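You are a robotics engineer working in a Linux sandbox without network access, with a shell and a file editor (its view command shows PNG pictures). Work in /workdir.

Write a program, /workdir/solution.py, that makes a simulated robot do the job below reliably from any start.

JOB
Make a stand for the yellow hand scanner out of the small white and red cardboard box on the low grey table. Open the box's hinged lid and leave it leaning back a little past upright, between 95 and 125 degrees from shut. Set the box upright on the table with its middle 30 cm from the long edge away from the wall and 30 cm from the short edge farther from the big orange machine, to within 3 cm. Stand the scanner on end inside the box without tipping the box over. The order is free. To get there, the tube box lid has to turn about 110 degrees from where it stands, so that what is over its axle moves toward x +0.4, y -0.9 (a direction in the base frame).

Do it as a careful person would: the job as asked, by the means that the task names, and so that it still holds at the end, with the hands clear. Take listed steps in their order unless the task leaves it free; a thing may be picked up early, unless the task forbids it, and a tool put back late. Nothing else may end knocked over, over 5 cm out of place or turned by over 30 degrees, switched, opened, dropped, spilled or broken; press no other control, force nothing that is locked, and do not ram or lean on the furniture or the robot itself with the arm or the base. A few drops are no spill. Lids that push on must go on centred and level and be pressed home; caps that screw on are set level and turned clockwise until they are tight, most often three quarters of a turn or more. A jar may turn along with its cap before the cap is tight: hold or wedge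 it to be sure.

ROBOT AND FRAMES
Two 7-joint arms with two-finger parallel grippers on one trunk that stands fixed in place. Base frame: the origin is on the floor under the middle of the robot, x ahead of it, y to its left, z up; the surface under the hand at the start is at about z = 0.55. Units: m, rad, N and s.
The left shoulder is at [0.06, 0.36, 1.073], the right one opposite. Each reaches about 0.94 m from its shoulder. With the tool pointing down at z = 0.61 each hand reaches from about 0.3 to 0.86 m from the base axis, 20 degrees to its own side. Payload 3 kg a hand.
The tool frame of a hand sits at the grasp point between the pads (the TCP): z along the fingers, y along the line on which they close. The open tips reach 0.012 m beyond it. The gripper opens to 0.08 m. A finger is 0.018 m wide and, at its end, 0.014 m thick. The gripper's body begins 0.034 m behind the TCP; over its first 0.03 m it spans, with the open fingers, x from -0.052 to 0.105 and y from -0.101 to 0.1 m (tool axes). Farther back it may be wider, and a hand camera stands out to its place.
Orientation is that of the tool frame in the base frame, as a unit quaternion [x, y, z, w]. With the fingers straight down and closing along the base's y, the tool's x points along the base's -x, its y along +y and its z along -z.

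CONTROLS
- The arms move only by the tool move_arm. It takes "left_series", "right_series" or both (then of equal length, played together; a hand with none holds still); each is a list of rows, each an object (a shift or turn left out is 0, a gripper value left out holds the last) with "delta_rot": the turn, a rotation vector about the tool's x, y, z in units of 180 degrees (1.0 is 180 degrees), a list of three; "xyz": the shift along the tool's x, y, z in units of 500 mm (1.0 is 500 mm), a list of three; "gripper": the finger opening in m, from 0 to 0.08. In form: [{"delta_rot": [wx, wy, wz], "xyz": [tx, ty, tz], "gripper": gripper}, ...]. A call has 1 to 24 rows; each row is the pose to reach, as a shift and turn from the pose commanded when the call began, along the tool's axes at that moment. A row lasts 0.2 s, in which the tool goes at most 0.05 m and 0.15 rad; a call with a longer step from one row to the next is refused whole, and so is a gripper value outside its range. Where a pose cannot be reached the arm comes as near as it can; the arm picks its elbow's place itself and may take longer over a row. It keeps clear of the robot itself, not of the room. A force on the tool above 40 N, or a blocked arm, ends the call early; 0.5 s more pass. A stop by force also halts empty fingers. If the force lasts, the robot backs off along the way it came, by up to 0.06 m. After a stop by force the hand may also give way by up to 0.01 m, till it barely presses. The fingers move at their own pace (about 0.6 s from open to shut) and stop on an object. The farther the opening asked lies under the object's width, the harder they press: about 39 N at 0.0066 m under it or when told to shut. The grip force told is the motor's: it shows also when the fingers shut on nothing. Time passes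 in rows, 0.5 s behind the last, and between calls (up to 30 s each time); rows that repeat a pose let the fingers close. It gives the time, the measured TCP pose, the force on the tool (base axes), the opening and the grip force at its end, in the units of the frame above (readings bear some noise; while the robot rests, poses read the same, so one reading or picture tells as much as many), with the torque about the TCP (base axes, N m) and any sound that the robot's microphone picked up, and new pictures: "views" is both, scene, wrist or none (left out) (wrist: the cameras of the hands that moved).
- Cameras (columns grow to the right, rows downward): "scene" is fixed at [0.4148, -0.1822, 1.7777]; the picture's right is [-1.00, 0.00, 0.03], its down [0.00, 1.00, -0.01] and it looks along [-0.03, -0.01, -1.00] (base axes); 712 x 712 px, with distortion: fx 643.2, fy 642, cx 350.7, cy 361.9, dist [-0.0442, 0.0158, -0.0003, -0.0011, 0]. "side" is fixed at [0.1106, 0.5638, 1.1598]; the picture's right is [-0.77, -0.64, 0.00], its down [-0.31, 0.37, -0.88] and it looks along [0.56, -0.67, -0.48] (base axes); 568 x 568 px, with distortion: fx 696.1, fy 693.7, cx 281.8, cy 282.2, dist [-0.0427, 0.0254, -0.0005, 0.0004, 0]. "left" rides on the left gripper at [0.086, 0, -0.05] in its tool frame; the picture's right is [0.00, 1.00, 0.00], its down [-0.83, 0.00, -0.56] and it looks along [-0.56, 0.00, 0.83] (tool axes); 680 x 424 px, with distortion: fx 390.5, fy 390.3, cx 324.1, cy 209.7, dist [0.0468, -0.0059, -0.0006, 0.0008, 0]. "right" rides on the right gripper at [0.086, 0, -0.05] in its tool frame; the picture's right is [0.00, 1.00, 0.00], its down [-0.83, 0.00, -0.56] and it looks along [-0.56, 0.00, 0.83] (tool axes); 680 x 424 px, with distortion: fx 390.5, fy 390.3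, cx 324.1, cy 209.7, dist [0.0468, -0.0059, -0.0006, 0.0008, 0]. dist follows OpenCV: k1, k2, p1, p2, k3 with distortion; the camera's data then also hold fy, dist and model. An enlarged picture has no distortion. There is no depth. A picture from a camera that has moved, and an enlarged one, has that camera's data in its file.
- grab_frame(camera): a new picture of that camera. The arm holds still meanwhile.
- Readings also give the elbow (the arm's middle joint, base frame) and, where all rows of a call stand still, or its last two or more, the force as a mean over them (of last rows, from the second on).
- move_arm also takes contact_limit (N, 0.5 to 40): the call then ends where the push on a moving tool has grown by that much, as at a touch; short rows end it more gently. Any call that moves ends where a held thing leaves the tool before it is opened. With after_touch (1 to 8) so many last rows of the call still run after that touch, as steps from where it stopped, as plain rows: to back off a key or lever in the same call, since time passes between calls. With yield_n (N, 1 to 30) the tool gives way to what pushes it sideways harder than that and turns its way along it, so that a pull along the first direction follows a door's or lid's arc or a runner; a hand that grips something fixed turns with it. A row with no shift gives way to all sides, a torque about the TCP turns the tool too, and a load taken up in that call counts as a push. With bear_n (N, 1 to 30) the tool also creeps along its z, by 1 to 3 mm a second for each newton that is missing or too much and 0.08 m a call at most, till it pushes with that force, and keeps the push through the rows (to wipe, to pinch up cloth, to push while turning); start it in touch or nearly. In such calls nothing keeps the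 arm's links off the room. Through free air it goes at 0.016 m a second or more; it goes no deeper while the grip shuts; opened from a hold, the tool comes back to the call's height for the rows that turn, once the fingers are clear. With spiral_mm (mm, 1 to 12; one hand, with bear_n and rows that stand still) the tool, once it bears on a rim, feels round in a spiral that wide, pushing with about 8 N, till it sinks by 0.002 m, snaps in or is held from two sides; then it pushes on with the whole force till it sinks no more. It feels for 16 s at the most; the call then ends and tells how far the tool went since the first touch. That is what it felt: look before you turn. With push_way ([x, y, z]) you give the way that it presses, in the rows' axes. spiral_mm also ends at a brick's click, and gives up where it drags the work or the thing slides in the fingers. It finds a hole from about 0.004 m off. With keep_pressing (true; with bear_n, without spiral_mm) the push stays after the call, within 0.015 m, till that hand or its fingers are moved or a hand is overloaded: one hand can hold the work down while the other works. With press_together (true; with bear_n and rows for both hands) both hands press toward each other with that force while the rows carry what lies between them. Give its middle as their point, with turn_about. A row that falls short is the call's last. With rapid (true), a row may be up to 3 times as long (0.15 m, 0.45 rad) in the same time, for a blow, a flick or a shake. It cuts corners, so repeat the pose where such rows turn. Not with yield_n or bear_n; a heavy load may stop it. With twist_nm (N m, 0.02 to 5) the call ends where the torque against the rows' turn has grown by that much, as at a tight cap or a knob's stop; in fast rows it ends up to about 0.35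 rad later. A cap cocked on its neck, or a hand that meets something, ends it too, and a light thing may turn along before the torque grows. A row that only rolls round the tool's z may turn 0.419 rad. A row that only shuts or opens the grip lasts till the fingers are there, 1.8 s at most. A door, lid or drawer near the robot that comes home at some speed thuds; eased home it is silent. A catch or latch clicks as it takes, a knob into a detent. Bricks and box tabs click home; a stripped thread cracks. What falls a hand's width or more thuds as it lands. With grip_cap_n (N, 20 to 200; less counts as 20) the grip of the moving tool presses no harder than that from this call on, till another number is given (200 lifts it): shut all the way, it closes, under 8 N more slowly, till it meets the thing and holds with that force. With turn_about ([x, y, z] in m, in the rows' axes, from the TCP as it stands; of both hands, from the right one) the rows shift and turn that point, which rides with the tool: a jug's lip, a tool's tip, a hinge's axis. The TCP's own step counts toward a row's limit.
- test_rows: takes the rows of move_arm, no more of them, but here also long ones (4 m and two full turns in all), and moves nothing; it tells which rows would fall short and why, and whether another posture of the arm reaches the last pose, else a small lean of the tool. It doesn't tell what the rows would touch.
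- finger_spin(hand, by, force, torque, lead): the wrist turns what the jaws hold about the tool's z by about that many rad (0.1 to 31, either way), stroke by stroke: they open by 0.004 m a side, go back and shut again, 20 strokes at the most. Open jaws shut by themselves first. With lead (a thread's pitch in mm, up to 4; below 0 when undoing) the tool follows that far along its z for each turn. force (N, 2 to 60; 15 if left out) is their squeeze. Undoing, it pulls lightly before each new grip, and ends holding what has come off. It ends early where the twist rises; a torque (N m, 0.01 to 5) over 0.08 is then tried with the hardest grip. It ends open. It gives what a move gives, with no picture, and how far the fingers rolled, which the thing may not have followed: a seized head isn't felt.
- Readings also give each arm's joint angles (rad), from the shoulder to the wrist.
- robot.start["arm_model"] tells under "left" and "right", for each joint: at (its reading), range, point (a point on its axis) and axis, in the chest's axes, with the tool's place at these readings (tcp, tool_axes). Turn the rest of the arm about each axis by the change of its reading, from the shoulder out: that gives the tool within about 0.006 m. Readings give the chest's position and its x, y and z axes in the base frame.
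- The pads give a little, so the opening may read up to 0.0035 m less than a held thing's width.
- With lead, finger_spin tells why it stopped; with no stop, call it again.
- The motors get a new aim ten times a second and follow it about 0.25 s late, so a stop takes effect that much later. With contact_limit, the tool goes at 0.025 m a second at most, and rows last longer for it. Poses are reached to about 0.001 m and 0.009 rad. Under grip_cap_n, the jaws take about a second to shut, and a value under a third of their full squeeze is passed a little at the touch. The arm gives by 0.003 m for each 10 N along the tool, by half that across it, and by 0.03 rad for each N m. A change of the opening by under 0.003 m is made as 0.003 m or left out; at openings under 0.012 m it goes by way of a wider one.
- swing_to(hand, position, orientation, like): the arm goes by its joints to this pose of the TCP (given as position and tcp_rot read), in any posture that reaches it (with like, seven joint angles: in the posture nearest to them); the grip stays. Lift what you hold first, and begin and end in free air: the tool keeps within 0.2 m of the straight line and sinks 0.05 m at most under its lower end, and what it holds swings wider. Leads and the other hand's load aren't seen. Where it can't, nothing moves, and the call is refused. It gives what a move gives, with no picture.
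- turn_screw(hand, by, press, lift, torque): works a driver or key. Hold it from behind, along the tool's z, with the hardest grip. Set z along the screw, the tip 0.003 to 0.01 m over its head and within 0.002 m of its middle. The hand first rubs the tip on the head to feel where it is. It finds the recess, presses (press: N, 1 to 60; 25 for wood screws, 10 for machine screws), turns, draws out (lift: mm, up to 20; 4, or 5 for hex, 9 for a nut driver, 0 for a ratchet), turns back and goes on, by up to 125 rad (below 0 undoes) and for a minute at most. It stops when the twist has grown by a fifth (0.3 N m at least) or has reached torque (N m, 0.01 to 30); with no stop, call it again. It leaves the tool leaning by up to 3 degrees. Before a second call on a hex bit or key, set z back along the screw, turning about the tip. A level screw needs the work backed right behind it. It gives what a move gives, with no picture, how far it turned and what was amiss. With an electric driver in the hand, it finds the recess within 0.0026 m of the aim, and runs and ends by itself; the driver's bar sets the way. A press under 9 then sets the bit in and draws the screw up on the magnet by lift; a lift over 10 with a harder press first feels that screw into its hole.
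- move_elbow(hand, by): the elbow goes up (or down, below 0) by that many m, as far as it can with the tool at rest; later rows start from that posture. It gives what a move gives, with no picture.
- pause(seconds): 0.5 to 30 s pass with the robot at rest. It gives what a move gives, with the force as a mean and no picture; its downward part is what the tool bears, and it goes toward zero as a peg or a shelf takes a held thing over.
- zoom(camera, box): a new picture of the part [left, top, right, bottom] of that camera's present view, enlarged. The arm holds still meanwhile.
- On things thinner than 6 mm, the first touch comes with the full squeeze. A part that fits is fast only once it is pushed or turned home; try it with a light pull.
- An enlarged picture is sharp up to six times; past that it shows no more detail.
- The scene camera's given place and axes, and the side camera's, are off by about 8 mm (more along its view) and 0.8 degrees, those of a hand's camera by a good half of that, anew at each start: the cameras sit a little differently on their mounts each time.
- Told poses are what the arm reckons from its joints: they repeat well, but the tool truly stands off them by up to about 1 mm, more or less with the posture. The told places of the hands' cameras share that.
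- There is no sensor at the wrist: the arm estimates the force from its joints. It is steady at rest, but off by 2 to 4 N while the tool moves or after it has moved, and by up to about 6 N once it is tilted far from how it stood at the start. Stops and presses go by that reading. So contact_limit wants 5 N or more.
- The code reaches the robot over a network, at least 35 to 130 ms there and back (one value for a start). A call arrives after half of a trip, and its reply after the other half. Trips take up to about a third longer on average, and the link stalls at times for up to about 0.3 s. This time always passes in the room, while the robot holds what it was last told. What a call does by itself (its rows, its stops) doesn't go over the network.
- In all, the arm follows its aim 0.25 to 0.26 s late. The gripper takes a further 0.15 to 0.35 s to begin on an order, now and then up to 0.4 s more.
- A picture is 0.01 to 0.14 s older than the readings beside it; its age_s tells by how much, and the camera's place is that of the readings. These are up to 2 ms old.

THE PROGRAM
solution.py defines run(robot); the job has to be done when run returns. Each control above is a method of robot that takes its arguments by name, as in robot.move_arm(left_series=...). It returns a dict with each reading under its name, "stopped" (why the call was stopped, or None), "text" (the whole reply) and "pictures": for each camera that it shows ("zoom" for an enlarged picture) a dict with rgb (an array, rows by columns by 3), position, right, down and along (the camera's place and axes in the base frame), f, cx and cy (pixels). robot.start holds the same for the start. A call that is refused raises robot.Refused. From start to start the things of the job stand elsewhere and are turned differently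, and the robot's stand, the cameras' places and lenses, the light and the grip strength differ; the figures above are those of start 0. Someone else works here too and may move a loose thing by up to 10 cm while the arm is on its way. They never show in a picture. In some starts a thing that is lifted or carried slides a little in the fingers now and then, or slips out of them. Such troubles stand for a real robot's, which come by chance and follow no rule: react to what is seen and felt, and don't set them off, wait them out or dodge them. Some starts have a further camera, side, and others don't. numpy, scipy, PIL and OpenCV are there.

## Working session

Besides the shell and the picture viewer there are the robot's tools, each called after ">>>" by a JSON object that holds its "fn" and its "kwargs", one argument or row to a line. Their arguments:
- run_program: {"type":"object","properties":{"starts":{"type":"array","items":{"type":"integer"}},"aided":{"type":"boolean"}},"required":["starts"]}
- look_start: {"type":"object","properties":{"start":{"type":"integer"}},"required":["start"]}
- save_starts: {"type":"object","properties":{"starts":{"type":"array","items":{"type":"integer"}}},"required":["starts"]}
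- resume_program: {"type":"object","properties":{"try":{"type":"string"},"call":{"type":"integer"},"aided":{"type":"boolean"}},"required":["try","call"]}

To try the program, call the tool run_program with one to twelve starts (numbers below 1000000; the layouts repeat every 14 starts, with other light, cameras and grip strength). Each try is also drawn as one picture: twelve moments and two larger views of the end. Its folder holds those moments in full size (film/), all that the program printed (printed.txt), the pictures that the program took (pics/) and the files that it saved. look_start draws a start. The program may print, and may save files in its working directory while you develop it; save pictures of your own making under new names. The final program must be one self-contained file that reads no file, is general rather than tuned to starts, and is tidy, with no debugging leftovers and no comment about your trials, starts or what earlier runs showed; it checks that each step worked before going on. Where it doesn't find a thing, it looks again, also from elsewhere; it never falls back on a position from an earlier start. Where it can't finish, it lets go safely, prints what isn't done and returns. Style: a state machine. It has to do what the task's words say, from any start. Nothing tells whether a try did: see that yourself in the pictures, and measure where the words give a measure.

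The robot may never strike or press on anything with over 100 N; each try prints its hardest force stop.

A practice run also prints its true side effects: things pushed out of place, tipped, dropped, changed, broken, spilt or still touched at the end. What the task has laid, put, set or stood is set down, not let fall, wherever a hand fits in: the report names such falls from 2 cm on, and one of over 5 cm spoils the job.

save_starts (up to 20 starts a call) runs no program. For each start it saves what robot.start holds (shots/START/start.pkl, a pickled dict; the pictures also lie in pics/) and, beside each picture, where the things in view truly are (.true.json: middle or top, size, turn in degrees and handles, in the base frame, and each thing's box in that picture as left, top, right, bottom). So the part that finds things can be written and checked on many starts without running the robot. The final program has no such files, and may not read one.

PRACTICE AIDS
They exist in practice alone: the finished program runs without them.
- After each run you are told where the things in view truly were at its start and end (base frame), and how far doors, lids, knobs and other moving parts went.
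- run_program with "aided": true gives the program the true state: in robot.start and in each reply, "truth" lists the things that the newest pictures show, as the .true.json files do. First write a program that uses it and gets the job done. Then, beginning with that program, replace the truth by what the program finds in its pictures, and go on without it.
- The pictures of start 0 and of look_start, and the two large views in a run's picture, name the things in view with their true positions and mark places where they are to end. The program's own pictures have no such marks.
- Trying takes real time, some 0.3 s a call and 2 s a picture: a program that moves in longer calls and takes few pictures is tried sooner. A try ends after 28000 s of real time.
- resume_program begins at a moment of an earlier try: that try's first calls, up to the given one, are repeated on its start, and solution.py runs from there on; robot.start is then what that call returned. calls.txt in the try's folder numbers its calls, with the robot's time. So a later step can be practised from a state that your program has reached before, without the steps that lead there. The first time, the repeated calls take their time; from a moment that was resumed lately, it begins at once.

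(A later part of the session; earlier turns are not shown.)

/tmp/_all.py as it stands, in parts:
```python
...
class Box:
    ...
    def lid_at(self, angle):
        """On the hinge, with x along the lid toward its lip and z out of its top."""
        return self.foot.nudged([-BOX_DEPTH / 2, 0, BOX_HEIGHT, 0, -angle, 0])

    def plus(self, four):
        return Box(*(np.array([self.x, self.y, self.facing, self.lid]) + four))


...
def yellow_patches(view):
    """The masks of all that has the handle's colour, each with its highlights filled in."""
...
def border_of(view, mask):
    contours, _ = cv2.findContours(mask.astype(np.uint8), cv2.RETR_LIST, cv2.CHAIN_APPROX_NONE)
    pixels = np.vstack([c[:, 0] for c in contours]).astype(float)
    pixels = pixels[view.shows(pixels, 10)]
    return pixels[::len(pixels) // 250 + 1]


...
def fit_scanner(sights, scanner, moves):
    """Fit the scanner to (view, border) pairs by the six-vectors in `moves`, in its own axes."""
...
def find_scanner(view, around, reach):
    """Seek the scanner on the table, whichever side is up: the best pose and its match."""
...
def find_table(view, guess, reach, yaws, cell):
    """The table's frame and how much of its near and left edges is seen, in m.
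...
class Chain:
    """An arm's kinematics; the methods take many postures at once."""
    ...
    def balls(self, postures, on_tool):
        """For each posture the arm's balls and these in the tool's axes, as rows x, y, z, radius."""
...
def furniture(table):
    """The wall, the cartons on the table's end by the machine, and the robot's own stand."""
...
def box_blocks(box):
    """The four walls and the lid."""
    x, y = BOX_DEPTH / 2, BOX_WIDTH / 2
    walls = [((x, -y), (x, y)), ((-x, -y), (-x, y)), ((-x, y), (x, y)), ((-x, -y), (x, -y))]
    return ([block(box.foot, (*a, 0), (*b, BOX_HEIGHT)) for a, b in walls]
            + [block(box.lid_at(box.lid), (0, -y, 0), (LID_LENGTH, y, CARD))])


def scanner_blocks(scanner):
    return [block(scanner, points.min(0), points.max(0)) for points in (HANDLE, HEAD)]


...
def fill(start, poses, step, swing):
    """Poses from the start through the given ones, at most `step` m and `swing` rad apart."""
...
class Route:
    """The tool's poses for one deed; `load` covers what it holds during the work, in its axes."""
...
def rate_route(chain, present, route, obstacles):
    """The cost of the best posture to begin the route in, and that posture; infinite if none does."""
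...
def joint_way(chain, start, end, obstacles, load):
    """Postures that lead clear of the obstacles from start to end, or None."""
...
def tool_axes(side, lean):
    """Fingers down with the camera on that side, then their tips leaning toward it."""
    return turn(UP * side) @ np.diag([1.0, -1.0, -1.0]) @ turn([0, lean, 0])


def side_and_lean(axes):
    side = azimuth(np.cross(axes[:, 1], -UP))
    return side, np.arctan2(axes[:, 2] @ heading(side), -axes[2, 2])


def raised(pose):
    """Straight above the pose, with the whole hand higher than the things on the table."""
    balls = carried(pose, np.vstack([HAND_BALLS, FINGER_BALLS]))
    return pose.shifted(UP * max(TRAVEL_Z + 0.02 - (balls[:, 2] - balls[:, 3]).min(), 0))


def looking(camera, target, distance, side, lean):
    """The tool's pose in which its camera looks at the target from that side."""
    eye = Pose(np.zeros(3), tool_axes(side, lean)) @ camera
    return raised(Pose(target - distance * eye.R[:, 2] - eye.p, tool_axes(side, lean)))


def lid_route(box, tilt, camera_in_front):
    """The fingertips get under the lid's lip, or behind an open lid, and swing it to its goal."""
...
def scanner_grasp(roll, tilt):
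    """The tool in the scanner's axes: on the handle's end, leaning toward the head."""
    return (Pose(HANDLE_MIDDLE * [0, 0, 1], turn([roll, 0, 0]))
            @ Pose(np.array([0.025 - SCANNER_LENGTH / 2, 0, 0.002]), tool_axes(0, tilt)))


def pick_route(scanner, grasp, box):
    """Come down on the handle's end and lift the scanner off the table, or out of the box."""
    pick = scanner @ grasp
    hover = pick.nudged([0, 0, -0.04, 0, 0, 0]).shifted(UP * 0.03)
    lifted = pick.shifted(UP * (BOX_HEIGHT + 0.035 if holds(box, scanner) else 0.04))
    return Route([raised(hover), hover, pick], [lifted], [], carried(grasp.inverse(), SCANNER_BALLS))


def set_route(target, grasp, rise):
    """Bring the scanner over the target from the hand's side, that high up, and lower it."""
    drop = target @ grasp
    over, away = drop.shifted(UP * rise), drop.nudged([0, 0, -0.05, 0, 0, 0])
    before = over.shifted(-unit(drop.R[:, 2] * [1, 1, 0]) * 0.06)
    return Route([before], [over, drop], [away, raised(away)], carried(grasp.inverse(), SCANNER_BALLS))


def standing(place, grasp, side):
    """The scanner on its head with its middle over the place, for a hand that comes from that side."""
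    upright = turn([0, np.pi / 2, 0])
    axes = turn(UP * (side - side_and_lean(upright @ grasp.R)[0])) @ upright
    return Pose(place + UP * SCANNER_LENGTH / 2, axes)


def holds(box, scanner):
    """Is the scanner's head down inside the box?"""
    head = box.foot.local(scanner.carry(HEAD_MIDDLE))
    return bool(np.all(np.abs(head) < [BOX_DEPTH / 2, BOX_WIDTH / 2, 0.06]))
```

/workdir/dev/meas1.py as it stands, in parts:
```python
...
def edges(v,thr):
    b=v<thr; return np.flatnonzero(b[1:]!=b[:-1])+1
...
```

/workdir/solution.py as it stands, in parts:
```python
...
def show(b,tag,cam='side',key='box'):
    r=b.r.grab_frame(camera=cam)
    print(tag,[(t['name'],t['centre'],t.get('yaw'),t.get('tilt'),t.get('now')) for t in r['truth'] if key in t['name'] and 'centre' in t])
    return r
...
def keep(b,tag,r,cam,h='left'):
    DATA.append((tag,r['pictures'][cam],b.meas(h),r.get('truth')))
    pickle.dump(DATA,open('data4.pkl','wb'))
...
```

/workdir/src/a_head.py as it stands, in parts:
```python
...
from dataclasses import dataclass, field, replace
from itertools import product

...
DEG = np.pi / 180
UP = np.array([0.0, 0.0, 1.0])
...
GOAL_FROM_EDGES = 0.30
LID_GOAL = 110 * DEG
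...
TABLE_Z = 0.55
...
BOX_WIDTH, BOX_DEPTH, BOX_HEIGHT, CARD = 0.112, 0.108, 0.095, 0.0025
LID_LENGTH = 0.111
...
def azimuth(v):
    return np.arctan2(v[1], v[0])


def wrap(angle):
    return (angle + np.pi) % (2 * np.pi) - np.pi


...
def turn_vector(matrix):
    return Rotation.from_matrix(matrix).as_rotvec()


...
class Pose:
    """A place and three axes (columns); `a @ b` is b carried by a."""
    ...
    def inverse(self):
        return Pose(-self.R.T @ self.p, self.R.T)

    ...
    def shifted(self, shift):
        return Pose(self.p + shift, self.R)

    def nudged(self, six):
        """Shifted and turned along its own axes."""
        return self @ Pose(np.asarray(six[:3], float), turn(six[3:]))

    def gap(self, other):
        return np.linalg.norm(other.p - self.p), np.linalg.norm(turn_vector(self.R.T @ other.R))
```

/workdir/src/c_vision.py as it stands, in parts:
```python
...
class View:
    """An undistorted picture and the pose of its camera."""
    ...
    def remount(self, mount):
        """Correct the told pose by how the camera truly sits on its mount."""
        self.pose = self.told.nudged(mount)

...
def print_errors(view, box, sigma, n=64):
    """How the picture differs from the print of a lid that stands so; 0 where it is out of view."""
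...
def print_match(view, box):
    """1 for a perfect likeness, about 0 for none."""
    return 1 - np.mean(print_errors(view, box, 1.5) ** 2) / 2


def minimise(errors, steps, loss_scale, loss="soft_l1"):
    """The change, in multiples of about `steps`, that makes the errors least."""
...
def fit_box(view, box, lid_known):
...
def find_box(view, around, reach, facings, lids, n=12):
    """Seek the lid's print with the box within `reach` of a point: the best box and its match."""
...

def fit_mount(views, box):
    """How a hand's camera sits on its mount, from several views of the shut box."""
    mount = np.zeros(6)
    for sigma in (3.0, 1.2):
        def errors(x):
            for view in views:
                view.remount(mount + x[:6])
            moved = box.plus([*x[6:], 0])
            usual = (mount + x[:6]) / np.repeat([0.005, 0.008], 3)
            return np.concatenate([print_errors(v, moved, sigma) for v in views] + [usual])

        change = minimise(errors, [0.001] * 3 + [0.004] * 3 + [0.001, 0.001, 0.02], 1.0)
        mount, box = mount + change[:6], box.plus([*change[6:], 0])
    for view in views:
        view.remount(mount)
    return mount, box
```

```bash
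cd /workdir && cat > src/h_arm.py <<'E'
# --------------------------------------------------------------------------
# The arms
# --------------------------------------------------------------------------

class Setback(Exception):
    """A step did not go as meant."""


class Arm:
    """One arm with its gripper and its camera."""

    def __init__(self, robot, hand):
        self.robot, self.hand = robot, hand
        self.chain = Chain(robot.start, hand)
        self.aim = BASE
        self.read(robot.start)
        self.camera = self.pose.inverse() @ View(robot.start["pictures"][hand]).told
        self.mount = None
        self.home = Pose(np.array([0.40, 0.5 if hand == "left" else -0.5, 1.0]), tool_axes(np.pi, 0))
        self.home_joints = self.joints

    def read(self, reply):
        """Take the readings; where the tool stayed off its aim, the robot goes on from the tool."""
        self.pose = Pose(np.array(reply[f"{self.hand}_position"]),
                         Rotation.from_quat(reply[f"{self.hand}_tcp_rot"]).as_matrix())
        self.joints = np.array(reply[f"{self.hand}_joint angles"])
        self.width = reply[f"{self.hand}_grip_width"]
        shift, spin = self.pose.gap(self.aim)
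        if reply.get("stopped") or shift > 0.002 or spin > 0.012:
            self.aim = self.pose
        return not reply.get("stopped") and shift < 0.006 and spin < 0.06

    def play(self, poses, grip=None, **options):
        rows = []
        for pose in poses:
            step = self.aim.inverse() @ pose
            rows.append({"xyz": (step.p / 0.5).tolist(), "delta_rot": (turn_vector(step.R) / np.pi).tolist()})
            if grip is not None:
                rows[-1]["gripper"] = grip
        reply = self.robot.move_arm(**{f"{self.hand}_series": rows}, **options)
        self.aim = poses[-1]
        return self.read(reply)

    def follow(self, poses, step=0.03, **options):
        """Move the tool through the poses, `step` m a row; False if it stopped or fell short."""
        poses = fill(self.aim, poses, step, min(0.12, 6 * step))
        return all(self.play(poses[k:k + 24], **options) for k in range(0, len(poses), 24))

    def grip(self, opening, **options):
        self.play([self.aim], opening, **options)

    def swing(self, pose, posture):
        reply = self.robot.swing_to(hand=self.hand, position=pose.p.tolist(), like=posture.tolist(),
                                    orientation=Rotation.from_matrix(pose.R).as_quat().tolist())
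        self.aim = pose
        return self.read(reply)

    def look(self):
        picture = self.robot.grab_frame(camera=self.hand)["pictures"][self.hand]
        return View(picture, np.zeros(6) if self.mount is None else self.mount)

    def obstacles(self):
        """Itself at home, as the other arm must see it."""
        return [(Pose(ball[:3], np.eye(3)), np.zeros(3), ball[3] + 0.02)
                for ball in self.chain.balls(self.home_joints[None], HAND_BALLS)[0]]


@dataclass
class Plan:
    """One way to do a deed: which arm, from which posture, and with which of the options."""

    cost: float = np.inf
    arm: Arm = None
    posture: np.ndarray = None
    route: Route = None
    option: tuple = ()

    def __bool__(self):
        return bool(self.cost < np.inf)


def require(condition, trouble):
    if not condition:
        raise Setback(trouble)


E
cat > src/i_job.py <<'E'
# --------------------------------------------------------------------------
# The job
# --------------------------------------------------------------------------

class State(Enum):
    SURVEY = auto()
    CHOOSE = auto()
    OPEN_LID = auto()
    MOVE_BOX = auto()
    STAND_SCANNER = auto()
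    CHECK = auto()
    DONE = auto()


ALL_ROUND = np.arange(0, 360, 10) * DEG
LID_ANGLES = np.array([0, 15, 30, 45, 60, 75, 90, 100, 110, 120, 135, 150]) * DEG


class Job:
    def __init__(self, robot):
        self.robot = robot
        self.arms = [Arm(robot, "left"), Arm(robot, "right")]
        self.table = self.box = self.scanner = None
        self.edges_measured = False

    # ---- Planning and getting about

    @property
    def goal(self):
        return self.table.carry([GOAL_FROM_EDGES, -GOAL_FROM_EDGES, 0])

    def room(self, arm):
        return furniture(self.table) + [o for other in self.arms if other is not arm for o in other.obstacles()]

    def plan(self, arms, route_of, options, things=()):
        """The cheapest plan; an option is a penalty followed by the arguments of `route_of`."""
        best = Plan()
        for penalty, *option in sorted(options, key=lambda o: o[0]):
            for arm in arms:
                extra = penalty + 0.3 * (arm.mount is None)
                if extra < best.cost:
                    route = route_of(*option)
                    cost, posture = rate_route(arm.chain, arm.joints, route, [*self.room(arm), *things])
                    if cost + extra < best.cost:
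                        best = Plan(cost + extra, arm, posture, route, tuple(option))
        return best

    def travel(self, arm, pose, posture, things=(TRAVEL_FLOOR,), load=NO_BALLS):
        """Go by the joints to that pose and posture."""
        way = joint_way(arm.chain, arm.joints, posture, [*self.room(arm), *things], load)
        require(way, "no clear way for the arm")
        for via in way[:-1]:
            require(arm.swing(arm.chain.pose(via), via), "the arm was stopped on its way")
        require(arm.swing(pose, posture), "the arm was stopped on its way")

    def send_home(self, arm):
        if arm.pose.gap(arm.home)[0] > 0.01:
            self.travel(arm, arm.home, arm.home_joints)

    def begin(self, plan):
        """Clear the other arm away and go to where the plan's route begins."""
        require(plan, "out of reach")
        for other in self.arms:
            if other is not plan.arm:
                self.send_home(other)
        self.travel(plan.arm, plan.route.approach[0], plan.posture)

    # ---- Looking

    def view_from(self, arm, target, distance, sides, lean):
        """A picture of the target from the first of the sides that suits the arm; None if none does."""
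        plan = self.plan([arm], lambda side: Route([looking(arm.camera, target, distance, side, lean)]),
                         [(0.03 * k, side) for k, side in enumerate(sides)])
        if not plan:
            return None
        self.begin(plan)
        return arm.look()

    def spot_box(self, view):
        """Find the box in this picture, near where it was; False if it does not show."""
        shut = self.box.lid == 0
        box = fit_box(view, self.box, shut)
        if print_match(view, box) < 0.8:
            box, match = find_box(view, (box.x, box.y), 0.14, ALL_ROUND, LID_ANGLES)
            if match < 0.65:
                return False
            if box.lid < 4 * DEG:
                box = fit_box(view, replace(box, lid=0), True)
        self.box = box
        return True

    def view_box(self, arm, offset=0.0, lean=0.0):
        """A picture that shows the box, if need be from elsewhere; `offset` turns the side to look from."""
        box = self.box
        middle = box.lid_at(box.lid).carry([LID_LENGTH / 2, 0, 0])
        side = box.facing if box.lid > 50 * DEG else side_and_lean(arm.pose.R)[0]
        lean += -15 * DEG if box.lid > 50 * DEG else 10 * DEG
        near = side + offset + np.array([0, 15, -15, 30, -30]) * DEG
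        tries = [(0.26, near, lean), (0.36, near, 30 * DEG)]
        tries += [(0.36, near + k * np.pi / 2, -10 * DEG) for k in range(4)]
        for distance, sides, lean in tries:
            view = self.view_from(arm, middle, distance, sides, lean)
            if view and self.spot_box(view):
                return view
        self.box = None
        raise Setback("the box is not where it was")

    def calibrate(self, arm):
        """Learn how the hand's camera sits on its mount, and with it measure the table's edges."""
        if arm.mount is None:
            swings = (0, 40, -40) if self.box.lid > 50 * DEG else (0, 55, -110)
            views = [self.view_box(arm, swing * DEG, lean * DEG) for swing, lean in zip(swings, (20, -5, 0))]
            mount, box = fit_mount(views, self.box)
            require(min(print_match(view, box) for view in views) > 0.8, "the views of the box disagree")
            arm.mount, self.box = mount, box
        if not self.edges_measured:
            view = self.view_from(arm, self.table.carry([0.13, -0.13, 0]), 0.5,
                                  np.array([135, 105, 165, 195, 75, 225, 315]) * DEG, 25 * DEG)
            require(view, "no view of the table's corner")
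            table, seen = find_table(view, self.table, 0.04, np.arange(-3, 3.1, 0.5) * DEG, 0.002)
            require(seen > 0.1, "the table's edges do not show")
            self.table, self.edges_measured = table, True

    def spot_scanner(self, view):
        scanner, match = find_scanner(view, self.scanner.p, 0.25)
        if match > 0.8:
            self.scanner = scanner
        return match > 0.8

    def view_scanner(self, arm):
        side = side_and_lean(arm.pose.R)[0]
        sides = side + np.array([0, 30, -30, 60, -60]) * DEG
        for distance, offset in ((0.3, 0), (0.42, np.pi / 2), (0.42, -np.pi / 2), (0.42, np.pi)):
            view = self.view_from(arm, self.scanner.p, distance, sides + offset, 20 * DEG)
            if view and self.spot_scanner(view):
                return view
        self.scanner = None
        raise Setback("the scanner is not where it was")

    def held_as(self, arm, grasp):
        """The tool's present pose in the axes of the scanner that it holds."""
        require(0.022 < arm.width < 0.045, "the scanner is not in the hand")
        view = arm.look()
        patches = yellow_patches(view)
        require(patches, "the scanner is not in the hand")
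        border = border_of(view, max(patches, key=np.sum))
        scanner = arm.pose @ grasp.inverse()
        moves = np.zeros((4, 6))
        moves[:3, :3], moves[3, 3:] = 0.001 * np.eye(3), 0.02 * grasp.R[:, 1]
        return fit_scanner([(view, border)], scanner, moves).inverse() @ arm.pose

    # ---- Plans for the deeds

    def plan_lid(self, arms):
        options = [(0.02 * abs(tilt - 22) + 0.05 * in_front, tilt * DEG, in_front)
                   for tilt in (10, 16, 22, 30) for in_front in (False, True)]
        return self.plan(arms, partial(lid_route, self.box), options, scanner_blocks(self.scanner))

    def plan_carry(self, arms, place, facing):
        spin = wrap(facing - self.box.facing)
        options = [(0.1 * abs(way) + 10 * lift, place, way, pinch, lift)
                   for way in (spin, spin - 2 * np.pi * np.sign(spin)) for pinch in PINCHES
                   for lift in (0.01, 0.055)]
        return self.plan(arms, partial(box_route, self.box), options, scanner_blocks(self.scanner))

    def plan_stand(self, arm, box, grasp):
        def route_of(offset, side):
            return set_route(standing(box.foot.carry([offset, 0, CARD]), grasp, box.facing + side),
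                             grasp, BOX_HEIGHT + 0.025)

        options = [(5 * offset + 0.01 * abs(side), offset, side * DEG)
                   for offset in (0, 0.01, 0.018, 0.022) for side in (0, 15, -15, 30, -30)]
        return self.plan([arm], route_of, options, box_blocks(box))

    def plan_scanner(self, arms, box):
        """The pick after which the scanner can best be stood in this box."""
        best = Plan()
        rolls = [r * DEG for r in (0, 90, 180, 270)
                 if (self.scanner @ scanner_grasp(r * DEG, 0)).R[2, 2] < 0.5]
        for tilt, arm, roll in product((32, 45, 20, 10), arms, rolls):
            grasp = scanner_grasp(roll, tilt * DEG)
            pick = self.plan([arm], partial(pick_route, self.scanner, box=box),
                             [(0.01 * abs(tilt - 35), grasp)], box_blocks(box))
            if pick.cost < best.cost:
                pick.cost += self.plan_stand(arm, box, grasp).cost
                best = min(best, pick, key=lambda plan: plan.cost)
        return best

    def plan_box(self, arms):
        """The carry to the goal that leaves the box facing the hand that will bring the scanner."""
        best = Plan()
        for helper, turned in product(self.arms, (0, 20, -20)):
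            reach = azimuth(self.goal - helper.chain.points[0])
            facing = reach + (120 + turned) * DEG * np.sign(helper.home.p[1])
            then = self.plan_scanner([helper], Box(*self.goal[:2], facing, LID_GOAL)).cost
            if min(then, 6) < best.cost:
                carry = self.plan_carry(arms, self.goal, facing)
                carry.cost += min(then, 6)
                best = min(best, carry, key=lambda plan: plan.cost)
        return best

    # ---- States

    def survey(self):
        for arm in self.arms:
            if self.table is None:
                require(arm.follow([arm.home], 0.045), "the arm was stopped on its way")
                arm.home_joints = arm.joints
            self.send_home(arm)
        view = View(self.robot.grab_frame(camera="scene")["pictures"]["scene"])
        if self.table is None:
            self.table, _ = find_table(view, Pose(np.array([0.3, 0.2, TABLE_Z]), np.eye(3)), 0.2,
                                       np.arange(-12, 13, 1.5) * DEG, 0.004)
        if self.box is None:
            box, match = find_box(view, self.goal, 0.4, ALL_ROUND, [0])
            require(match > 0.7, "the box does not show")
            self.box = box
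        if self.scanner is None:
            scanner, match = find_scanner(view, self.goal, 0.55)
            require(match > 0.6, "the scanner does not show")
            self.scanner = scanner
        return State.CHOOSE

    def choose(self):
        if self.box is None or self.scanner is None:
            return State.SURVEY
        if not self.lid_is_right(5 * DEG):
            return State.OPEN_LID
        if not self.box_is_right(0.015):
            return State.MOVE_BOX
        if not self.scanner_is_right():
            return State.STAND_SCANNER
        return State.CHECK

    def lid_is_right(self, margin):
        return abs(self.box.lid - LID_GOAL) < 15 * DEG - margin

    def box_is_right(self, margin):
        return np.hypot(*(self.box.foot.p - self.goal)[:2]) < 0.03 - margin

    def scanner_is_right(self):
        return holds(self.box, self.scanner) and abs(self.scanner.R[2, 0]) > np.cos(12 * DEG)

    def open_lid(self):
        plan = self.plan_lid(self.arms)
        require(plan, "the lid is out of reach")
        arm = plan.arm
        self.calibrate(arm)
        plan = self.plan_lid([arm])
        self.begin(plan)
        require(arm.follow(plan.route.approach[:2], grip=0.05), "the hand was stopped over the box")
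        before = self.box
        require(self.spot_box(arm.look()) and before.foot.gap(self.box.foot)[0] < 0.015, "the box was moved")
        route = lid_route(self.box, *plan.option)
        require(arm.follow(route.approach[1:], 0.01, contact_limit=8), "the fingers met something by the lid")
        require(arm.follow(route.work, 0.006), "the fingers were stopped at the lid")
        arm.follow(route.retreat)
        self.box = replace(self.box, lid=LID_GOAL)
        self.view_box(arm)
        return State.CHOOSE

    def move_box(self):
        plan = self.plan_box(self.arms)
        require(plan, "the box cannot be carried to its place")
        arm = plan.arm
        self.calibrate(arm)
        self.view_box(arm)
        plan = self.plan_carry([arm], self.goal, self.box.facing + plan.option[1])
        self.begin(plan)
        route = plan.route
        require(arm.follow(route.approach[:2], grip=0.04), "the hand was stopped over the box")
        require(arm.follow(route.approach[2:], 0.01, contact_limit=8), "the fingers met the box's rim")
        arm.grip(0.0, grip_cap_n=25)
        carried_all_the_way = arm.follow(route.work[:-1], 0.012)
        arm.follow([Pose(np.array([*arm.aim.p[:2], route.work[-1].p[2]]), arm.aim.R)], 0.005, contact_limit=6)
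        foot = arm.aim @ route.approach[-1].inverse() @ self.box.foot
        self.box = Box(*foot.p[:2], azimuth(foot.R[:, 0]), self.box.lid)
        arm.grip(0.03)
        arm.follow([raised(arm.aim)])
        self.view_box(arm)
        return State.CHOOSE

    def stand_scanner(self):
        plan = self.plan_scanner(self.arms, self.box)
        require(plan, "the scanner is out of reach")
        arm = plan.arm
        self.calibrate(arm)
        self.view_scanner(arm)
        plan = self.plan_scanner([arm], self.box)
        self.begin(plan)
        grasp, = plan.option
        require(arm.follow(plan.route.approach[:2], grip=0.075), "the hand was stopped over the scanner")
        before = self.scanner
        require(self.spot_scanner(arm.look()) and before.gap(self.scanner)[0] < 0.015, "the scanner was moved")
        route = pick_route(self.scanner, grasp, self.box)
        require(arm.follow(route.approach[1:], 0.01, contact_limit=8), "the fingers met something by the scanner")
        arm.grip(0.0, grip_cap_n=200)
        require(0.022 < arm.width < 0.045, "the fingers missed the scanner")
        require(arm.follow(route.work, 0.01), "the scanner slipped out")
        grasp = self.held_as(arm, grasp)
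        plan = self.plan_stand(arm, self.box, grasp)
        require(plan, "no way into the box")
        self.travel(arm, plan.route.approach[0], plan.posture, [TABLE_TOP, *box_blocks(self.box)], plan.route.load)
        target = plan.route.work[-1] @ grasp.inverse()
        grasp = self.held_as(arm, grasp)
        route = set_route(target, grasp, BOX_HEIGHT + 0.025)
        require(arm.follow(route.work[:1], 0.015), "stopped over the box")
        arm.follow([route.work[1].shifted(UP * 0.03)], 0.01, contact_limit=8)
        arm.follow([route.work[1].shifted(-UP * 0.01)], 0.003, contact_limit=6)
        self.scanner = arm.pose @ grasp.inverse()
        arm.grip(0.07)
        away = arm.aim.nudged([0, 0, -0.05, 0, 0, 0])
        arm.follow([away, raised(away)], 0.015)
        self.last = arm
        return State.CHECK

    def check(self):
        arm = self.last
        for offset in (25, -25):
            view = self.view_box(arm, offset * DEG, 10 * DEG)
            self.spot_scanner(view)
        for arm in self.arms:
            self.send_home(arm)
        return State.DONE


def run(robot):
    job = Job(robot)
    state = State.SURVEY
    for _ in range(20):
        if state is State.DONE:
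            break
        try:
            state = getattr(job, state.name.lower())()
        except (Setback, robot.Refused) as trouble:
            print(f"{state.name}: {trouble}")
            return
E
python3 - <<'E'
s=open('/workdir/src/a_head.py').read()
s=s.replace("from itertools import product","from enum import Enum, auto\nfrom functools import partial\nfrom itertools import product")
open('/workdir/src/a_head.py','w').write(s)
s=open('/workdir/src/c_vision.py').read()
a=s.index("def fit_mount")
s=s[:a]+'''def fit_mount(views, box):
    """How a hand's camera sits on its mount, from several views of the lid; also the box."""
    mount = np.zeros(6)
    free = np.eye(4)[:4 if box.lid else 3]
    for sigma in (5.0, 2.5, 1.2):
        def errors(x):
            for view in views:
                view.remount(mount + x[:6])
            moved = box.plus(x[6:] @ free)
            usual = (mount + x[:6]) / np.repeat([0.005, 0.008], 3)
            return np.concatenate([print_errors(v, moved, sigma) for v in views] + [usual])

        change = minimise(errors, [0.001] * 3 + [0.004] * 3 + [*free @ [0.001, 0.001, 0.02, 0.02]], 1.0)
        mount, box = mount + change[:6], box.plus(change[6:] @ free)
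    for view in views:
        view.remount(mount)
    return mount, box


'''
open('/workdir/src/c_vision.py','w').write(s)
E
cat > dev/debug.py <<'E'


# ======== development only ========
import time as _time, pickle as _pickle
np.set_printoptions(precision=4, suppress=True, linewidth=200)
_T = {}
_VIEWS = []
def _fmt(v):
    if isinstance(v, Box): return f"Box({v.x:.4f},{v.y:.4f},f={wrap(v.facing)/DEG:.1f},lid={v.lid/DEG:.1f})"
    if isinstance(v, Pose): return f"Pose({v.p},x={np.round(v.R[:,0],3)},z={np.round(v.R[:,2],2)})"
    if isinstance(v, Plan): return f"Plan({v.cost:.2f},{v.arm and v.arm.hand},q={v.posture if v.posture is None else np.round(v.posture,2)},{[_fmt(o) for o in v.option]})"
    if isinstance(v, View): return "view"
    if isinstance(v, float): return f"{v:.3f}"
    return str(v)
def _truth():
    out = ''
    b, l, s = _T.get('tube box'), _T.get('tube box lid'), _T.get('hand scanner')
    if b: out += f" TRUE box {b['centre']} f={wrap((b['yaw']-90)*DEG)/DEG:.0f} tilt {b['tilt']} lid {l and l.get('now')}"
    if s: out += f" sc {s['centre']} yaw {s['yaw']} tilt {s['tilt']}"
    return out
class _Robot:
    def __init__(self, robot): self._r = robot; self.start = robot.start; self.Refused = robot.Refused; self.n = 0
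    def __getattr__(self, name):
        f = getattr(self._r, name)
        def call(**kw):
            self.n += 1
            r = f(**kw)
            if r.get('truth'):
                for t in r['truth']: _T[t['name']] = t
            if r.get('stopped'): print('     call', self.n, name, 'STOPPED', r['stopped'])
            if name == 'swing_to':
                d = np.array(r[kw['hand'] + '_joint angles']) - kw['like']
                if np.abs(d).max() > 0.1: print('     call', self.n, 'swing off like', np.round(d, 2))
            if name == 'grab_frame':
                _VIEWS.append((self.n, kw['camera'], r['pictures'][kw['camera']], dict(_T), [(a.hand, a.pose.p, a.pose.R, a.mount) for a in _JOB[0].arms]))
            self.t = r.get('time')
            for line in r.get('text', '').split('\n'):
                if 'sound' in line.lower() or 'thud' in line.lower(): print('     call', self.n, line[:200])
            return r
        return call
_JOB = []
def _trace(name, show):
    f = getattr(Job, name)
    def g(self, *a, **k):
        t = _time.time()
        if not _JOB: _JOB.append(self)
        try: r = f(self, *a, **k)
        except Setback as e:
            print(f"  [{self.robot.n}] {name} raised {e}"); raise
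        print(f"  [{self.robot.n} t={getattr(self.robot,'t',0)}] {name} -> {_fmt(r)} {show(self, *a)} ({_time.time()-t:.1f}s)")
        return r
    setattr(Job, name, g)
_box = lambda j, *a: _fmt(j.box) + _truth()
_sc = lambda j, *a: _fmt(j.scanner) + _truth()
for _n, _s in dict(spot_box=_box, spot_scanner=_sc, calibrate=lambda j, a: f"{a.hand} {a.mount} goal {j.goal} yaw {azimuth(j.table.R[:,0])/DEG:.1f} " + _box(j),
                   held_as=lambda j, a, g: f"w={a.width} " + _truth(), begin=lambda j, p: _fmt(p) if p.route.work else '',
                   survey=lambda j: _fmt(j.table) + _fmt(j.box) + _fmt(j.scanner)).items():
    if hasattr(Job, _n): _trace(_n, _s)
for _s in State:
    if hasattr(Job, _s.name.lower()) and _s.name != 'SURVEY': _trace(_s.name.lower(), lambda j: '')
_held = Job.held_as
def _held2(self, arm, grasp):
    g = _held(self, arm, grasp); s = arm.pose @ g.inverse()
    print('     held: scanner', _fmt(s), 'tilt', round(side_and_lean(g.R)[1] / DEG, 1)); return g
Job.held_as = _held2
_run = run
def run(robot):
    try: _run(_Robot(robot))
    finally: _pickle.dump(_VIEWS, open('views.pkl', 'wb'))
E
cat > dev/build.sh <<'E'
#!/bin/sh
cd /workdir
if [ "$1" = dev ]; then cat src/*.py dev/debug.py > solution.py; else cat src/*.py > solution.py; fi
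python3 -c "import ast;ast.parse(open('solution.py').read())" && wc -l solution.py
E
chmod +x dev/build.sh; dev/build.sh dev
```

```text
1289 solution.py
```

>>> {"fn": "run_program", "kwargs": {
  "starts": [10],
  "aided": true
}}

```text
start 10: the program ran to its end; ended at 41 s after 23 calls; force stops 0; side effects: none; picture: runs/008_start10/film.png
truly, at the start (base frame, m): tube box lid middle [0.678, -0.038, 0.646], turned to -0.0 degrees (shut 0.0, open 150.0); tube box middle [0.678, -0.039, 0.597], turned -176.0 degrees; low table top [0.6, -0.28, 0.55], turned 180.0 degrees; hand scanner middle [0.446, 0.013, 0.568], turned -141.0 degrees; banded blank bundle middle [0.781, -0.54, 1.03], turned -88.0 degrees; banded blank bundle middle [0.789, -0.538, 0.966], turned -87.0 degrees; banded blank bundle middle [0.784, -0.533, 1.094], turned -87.0 degrees; scanner button middle [0.442, 0.01, 0.582], slid to -0.0 (shut 0.0, open 0.003); banded blank bundle middle [0.788, -0.563, 0.902], turned -94.0 degrees
truly, at the end (base frame, m): tube box lid middle [0.657, 0.026, 0.646], turned to -0.0 degrees (shut 0.0, open 150.0); tube box middle [0.657, 0.024, 0.597], turned -177.0 degrees; low table top [0.6, -0.28, 0.55], turned 180.0 degrees; hand scanner middle [0.446, 0.013, 0.568], turned -141.0 degrees; tubebox top [0.657, 0.024, 0.553], turned -177.0 degrees; scanner button middle [0.442, 0.01, 0.582], slid to -0.0 (shut 0.0, open 0.003); banded blank bundle middle [0.781, -0.54, 1.03], turned -88.0 degrees; banded blank bundle middle [0.789, -0.538, 0.966], turned -87.0 degrees; banded blank bundle middle [0.784, -0.533, 1.094], turned -87.0 degrees; banded blank bundle middle [0.788, -0.563, 0.902], turned -94.0 degrees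; banded blank bundle middle [0.42, -0.505, 0.587], turned -102.0 degrees; banded blank bundle middle [0.788, -0.558, 0.838], turned -92.0 degrees; banded blank bundle middle [0.78, -0.567, 0.774], turned -90.0 degrees
truly, parts that move: tube box lid turns from 0 (shut) to 150 (open) degrees: -0 at the start, -0 to -0 on the way, -0 at the end; scanner button slides from 0 (shut) to 3 (open) mm: -0 at the start, -0 to -0 on the way, -0 at the end
  [3 t=None] survey -> State.CHOOSE Pose([0.3   0.156 0.55 ],x=[1. 0. 0.],z=[0. 0. 1.])Box(0.6786,-0.0316,f=94.5,lid=0.0)Pose([0.4446 0.0174 0.568 ],x=[-0.768 -0.64   0.   ],z=[0. 0. 1.]) (9.5s)
  [3 t=None] choose -> State.OPEN_LID  (0.0s)
     call 7 swing off like [-0.06 -0.02  0.2   0.07 -0.2  -0.04  0.03]
  [7 t=19.2] begin -> None  (8.2s)
  [8 t=None] spot_box -> True Box(0.6782,-0.0448,f=93.9,lid=0.0) TRUE box [0.678, -0.039, 0.597] f=94 tilt 0 lid -0.0 sc [0.446, 0.013, 0.568] yaw -141.0 tilt 0 (0.3s)
  [10 t=22.5] begin -> None  (1.8s)
  [11 t=None] spot_box -> True Box(0.6799,-0.0449,f=93.8,lid=0.0) TRUE box [0.678, -0.039, 0.597] f=94 tilt 0 lid -0.0 sc [0.446, 0.013, 0.568] yaw -141.0 tilt 0 (0.1s)
  [15 t=28.4] begin -> None  (3.8s)
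  [16 t=None] spot_box -> True Box(0.6728,-0.0397,f=93.9,lid=0.0) TRUE box [0.678, -0.039, 0.597] f=94 tilt 0 lid -0.0 sc [0.446, 0.013, 0.568] yaw -141.0 tilt 0 (0.2s)
  [18 t=34.4] begin -> None  (3.2s)
  [19 t=None] calibrate -> None left [0.003  0.0031 0.0064 0.0012 0.0046 0.0217] goal [ 0.5966 -0.1572  0.55  ] yaw -1.0 Box(0.6782,-0.0398,f=92.6,lid=0.0) TRUE box [0.678, -0.039, 0.597] f=94 tilt 0 lid -0.0 sc [0.446, 0.013, 0.568] yaw -141.0 tilt 0 (24.2s)
  [21 t=38.3] begin -> None Plan(0.20,left,q=[-0.18  0.92  0.67  1.75 -0.3   0.5  -1.03],['0.384', 'True']) (2.3s)
  [23 t=None] spot_box -> True Box(0.6698,-0.0129,f=91.9,lid=0.0) TRUE box [0.66, 0.016, 0.597] f=93 tilt 0 lid -0.0 sc [0.446, 0.013, 0.568] yaw -141.0 tilt 0 (8.6s)
  [23] open_lid raised the box was moved
OPEN_LID: the box was moved
```

View /workdir/runs/008_start10/film.png

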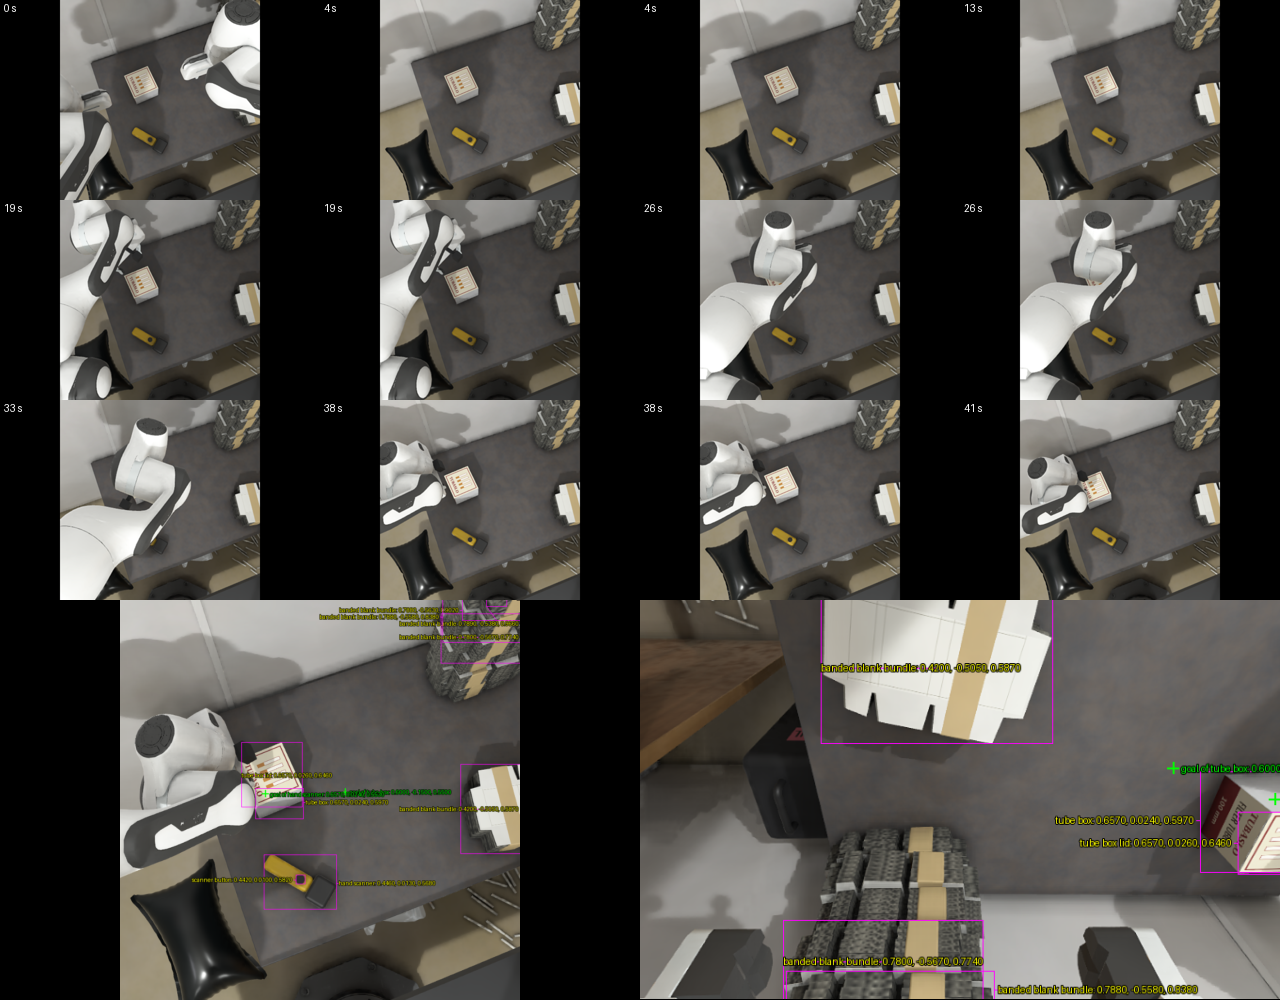

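```bash
cd /workdir && cut -c1-260 runs/008_start10/calls.txt; ls runs/008_start10 runs/008_start10/pics; python3 -c "import numpy as np;print(np.load('dev/mount10.npy'))"; wc -l src/*
```

```text
1 2.2 s move_arm
2 4.2 s move_arm
3 4.3 s grab_frame
4 12.8 s swing_to
5 15.2 s swing_to
6 17.7 s swing_to
7 19.2 s swing_to
8 19.3 s grab_frame
9 21.0 s swing_to
10 22.5 s swing_to
11 22.5 s grab_frame
12 24.2 s swing_to
13 25.6 s swing_to
14 27.0 s swing_to
15 28.4 s swing_to
16 28.5 s grab_frame
17 32.8 s swing_to
18 34.4 s swing_to
19 34.5 s grab_frame
20 36.8 s swing_to
21 38.3 s swing_to
22 40.4 s move_arm
23 40.5 s grab_frame
runs/008_start10:
calls.txt
film
film.png
pics
printed.txt
solution.py
views.pkl

runs/008_start10/pics:
000_left.json
000_left.png
000_right.json
000_right.png
000_scene.json
000_scene.png
000_side.json
000_side.png
003_scene.json
003_scene.png
010_left.json
010_left.png
013_left.json
013_left.png
019_left.json
019_left.png
023_left.json
023_left.png
028_left.json
028_left.png
[0.00123813 0.0035233  0.00643377 0.00515198 0.01200543 0.0014406 ]
   94 src/a_head.py
   42 src/b_things.py
  174 src/c_vision.py
  124 src/d_vision2.py
   49 src/e_vision3.py
  212 src/f_kin.py
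  102 src/g_routes.py
   86 src/h_arm.py
  337 src/i_job.py
 1220 total
```

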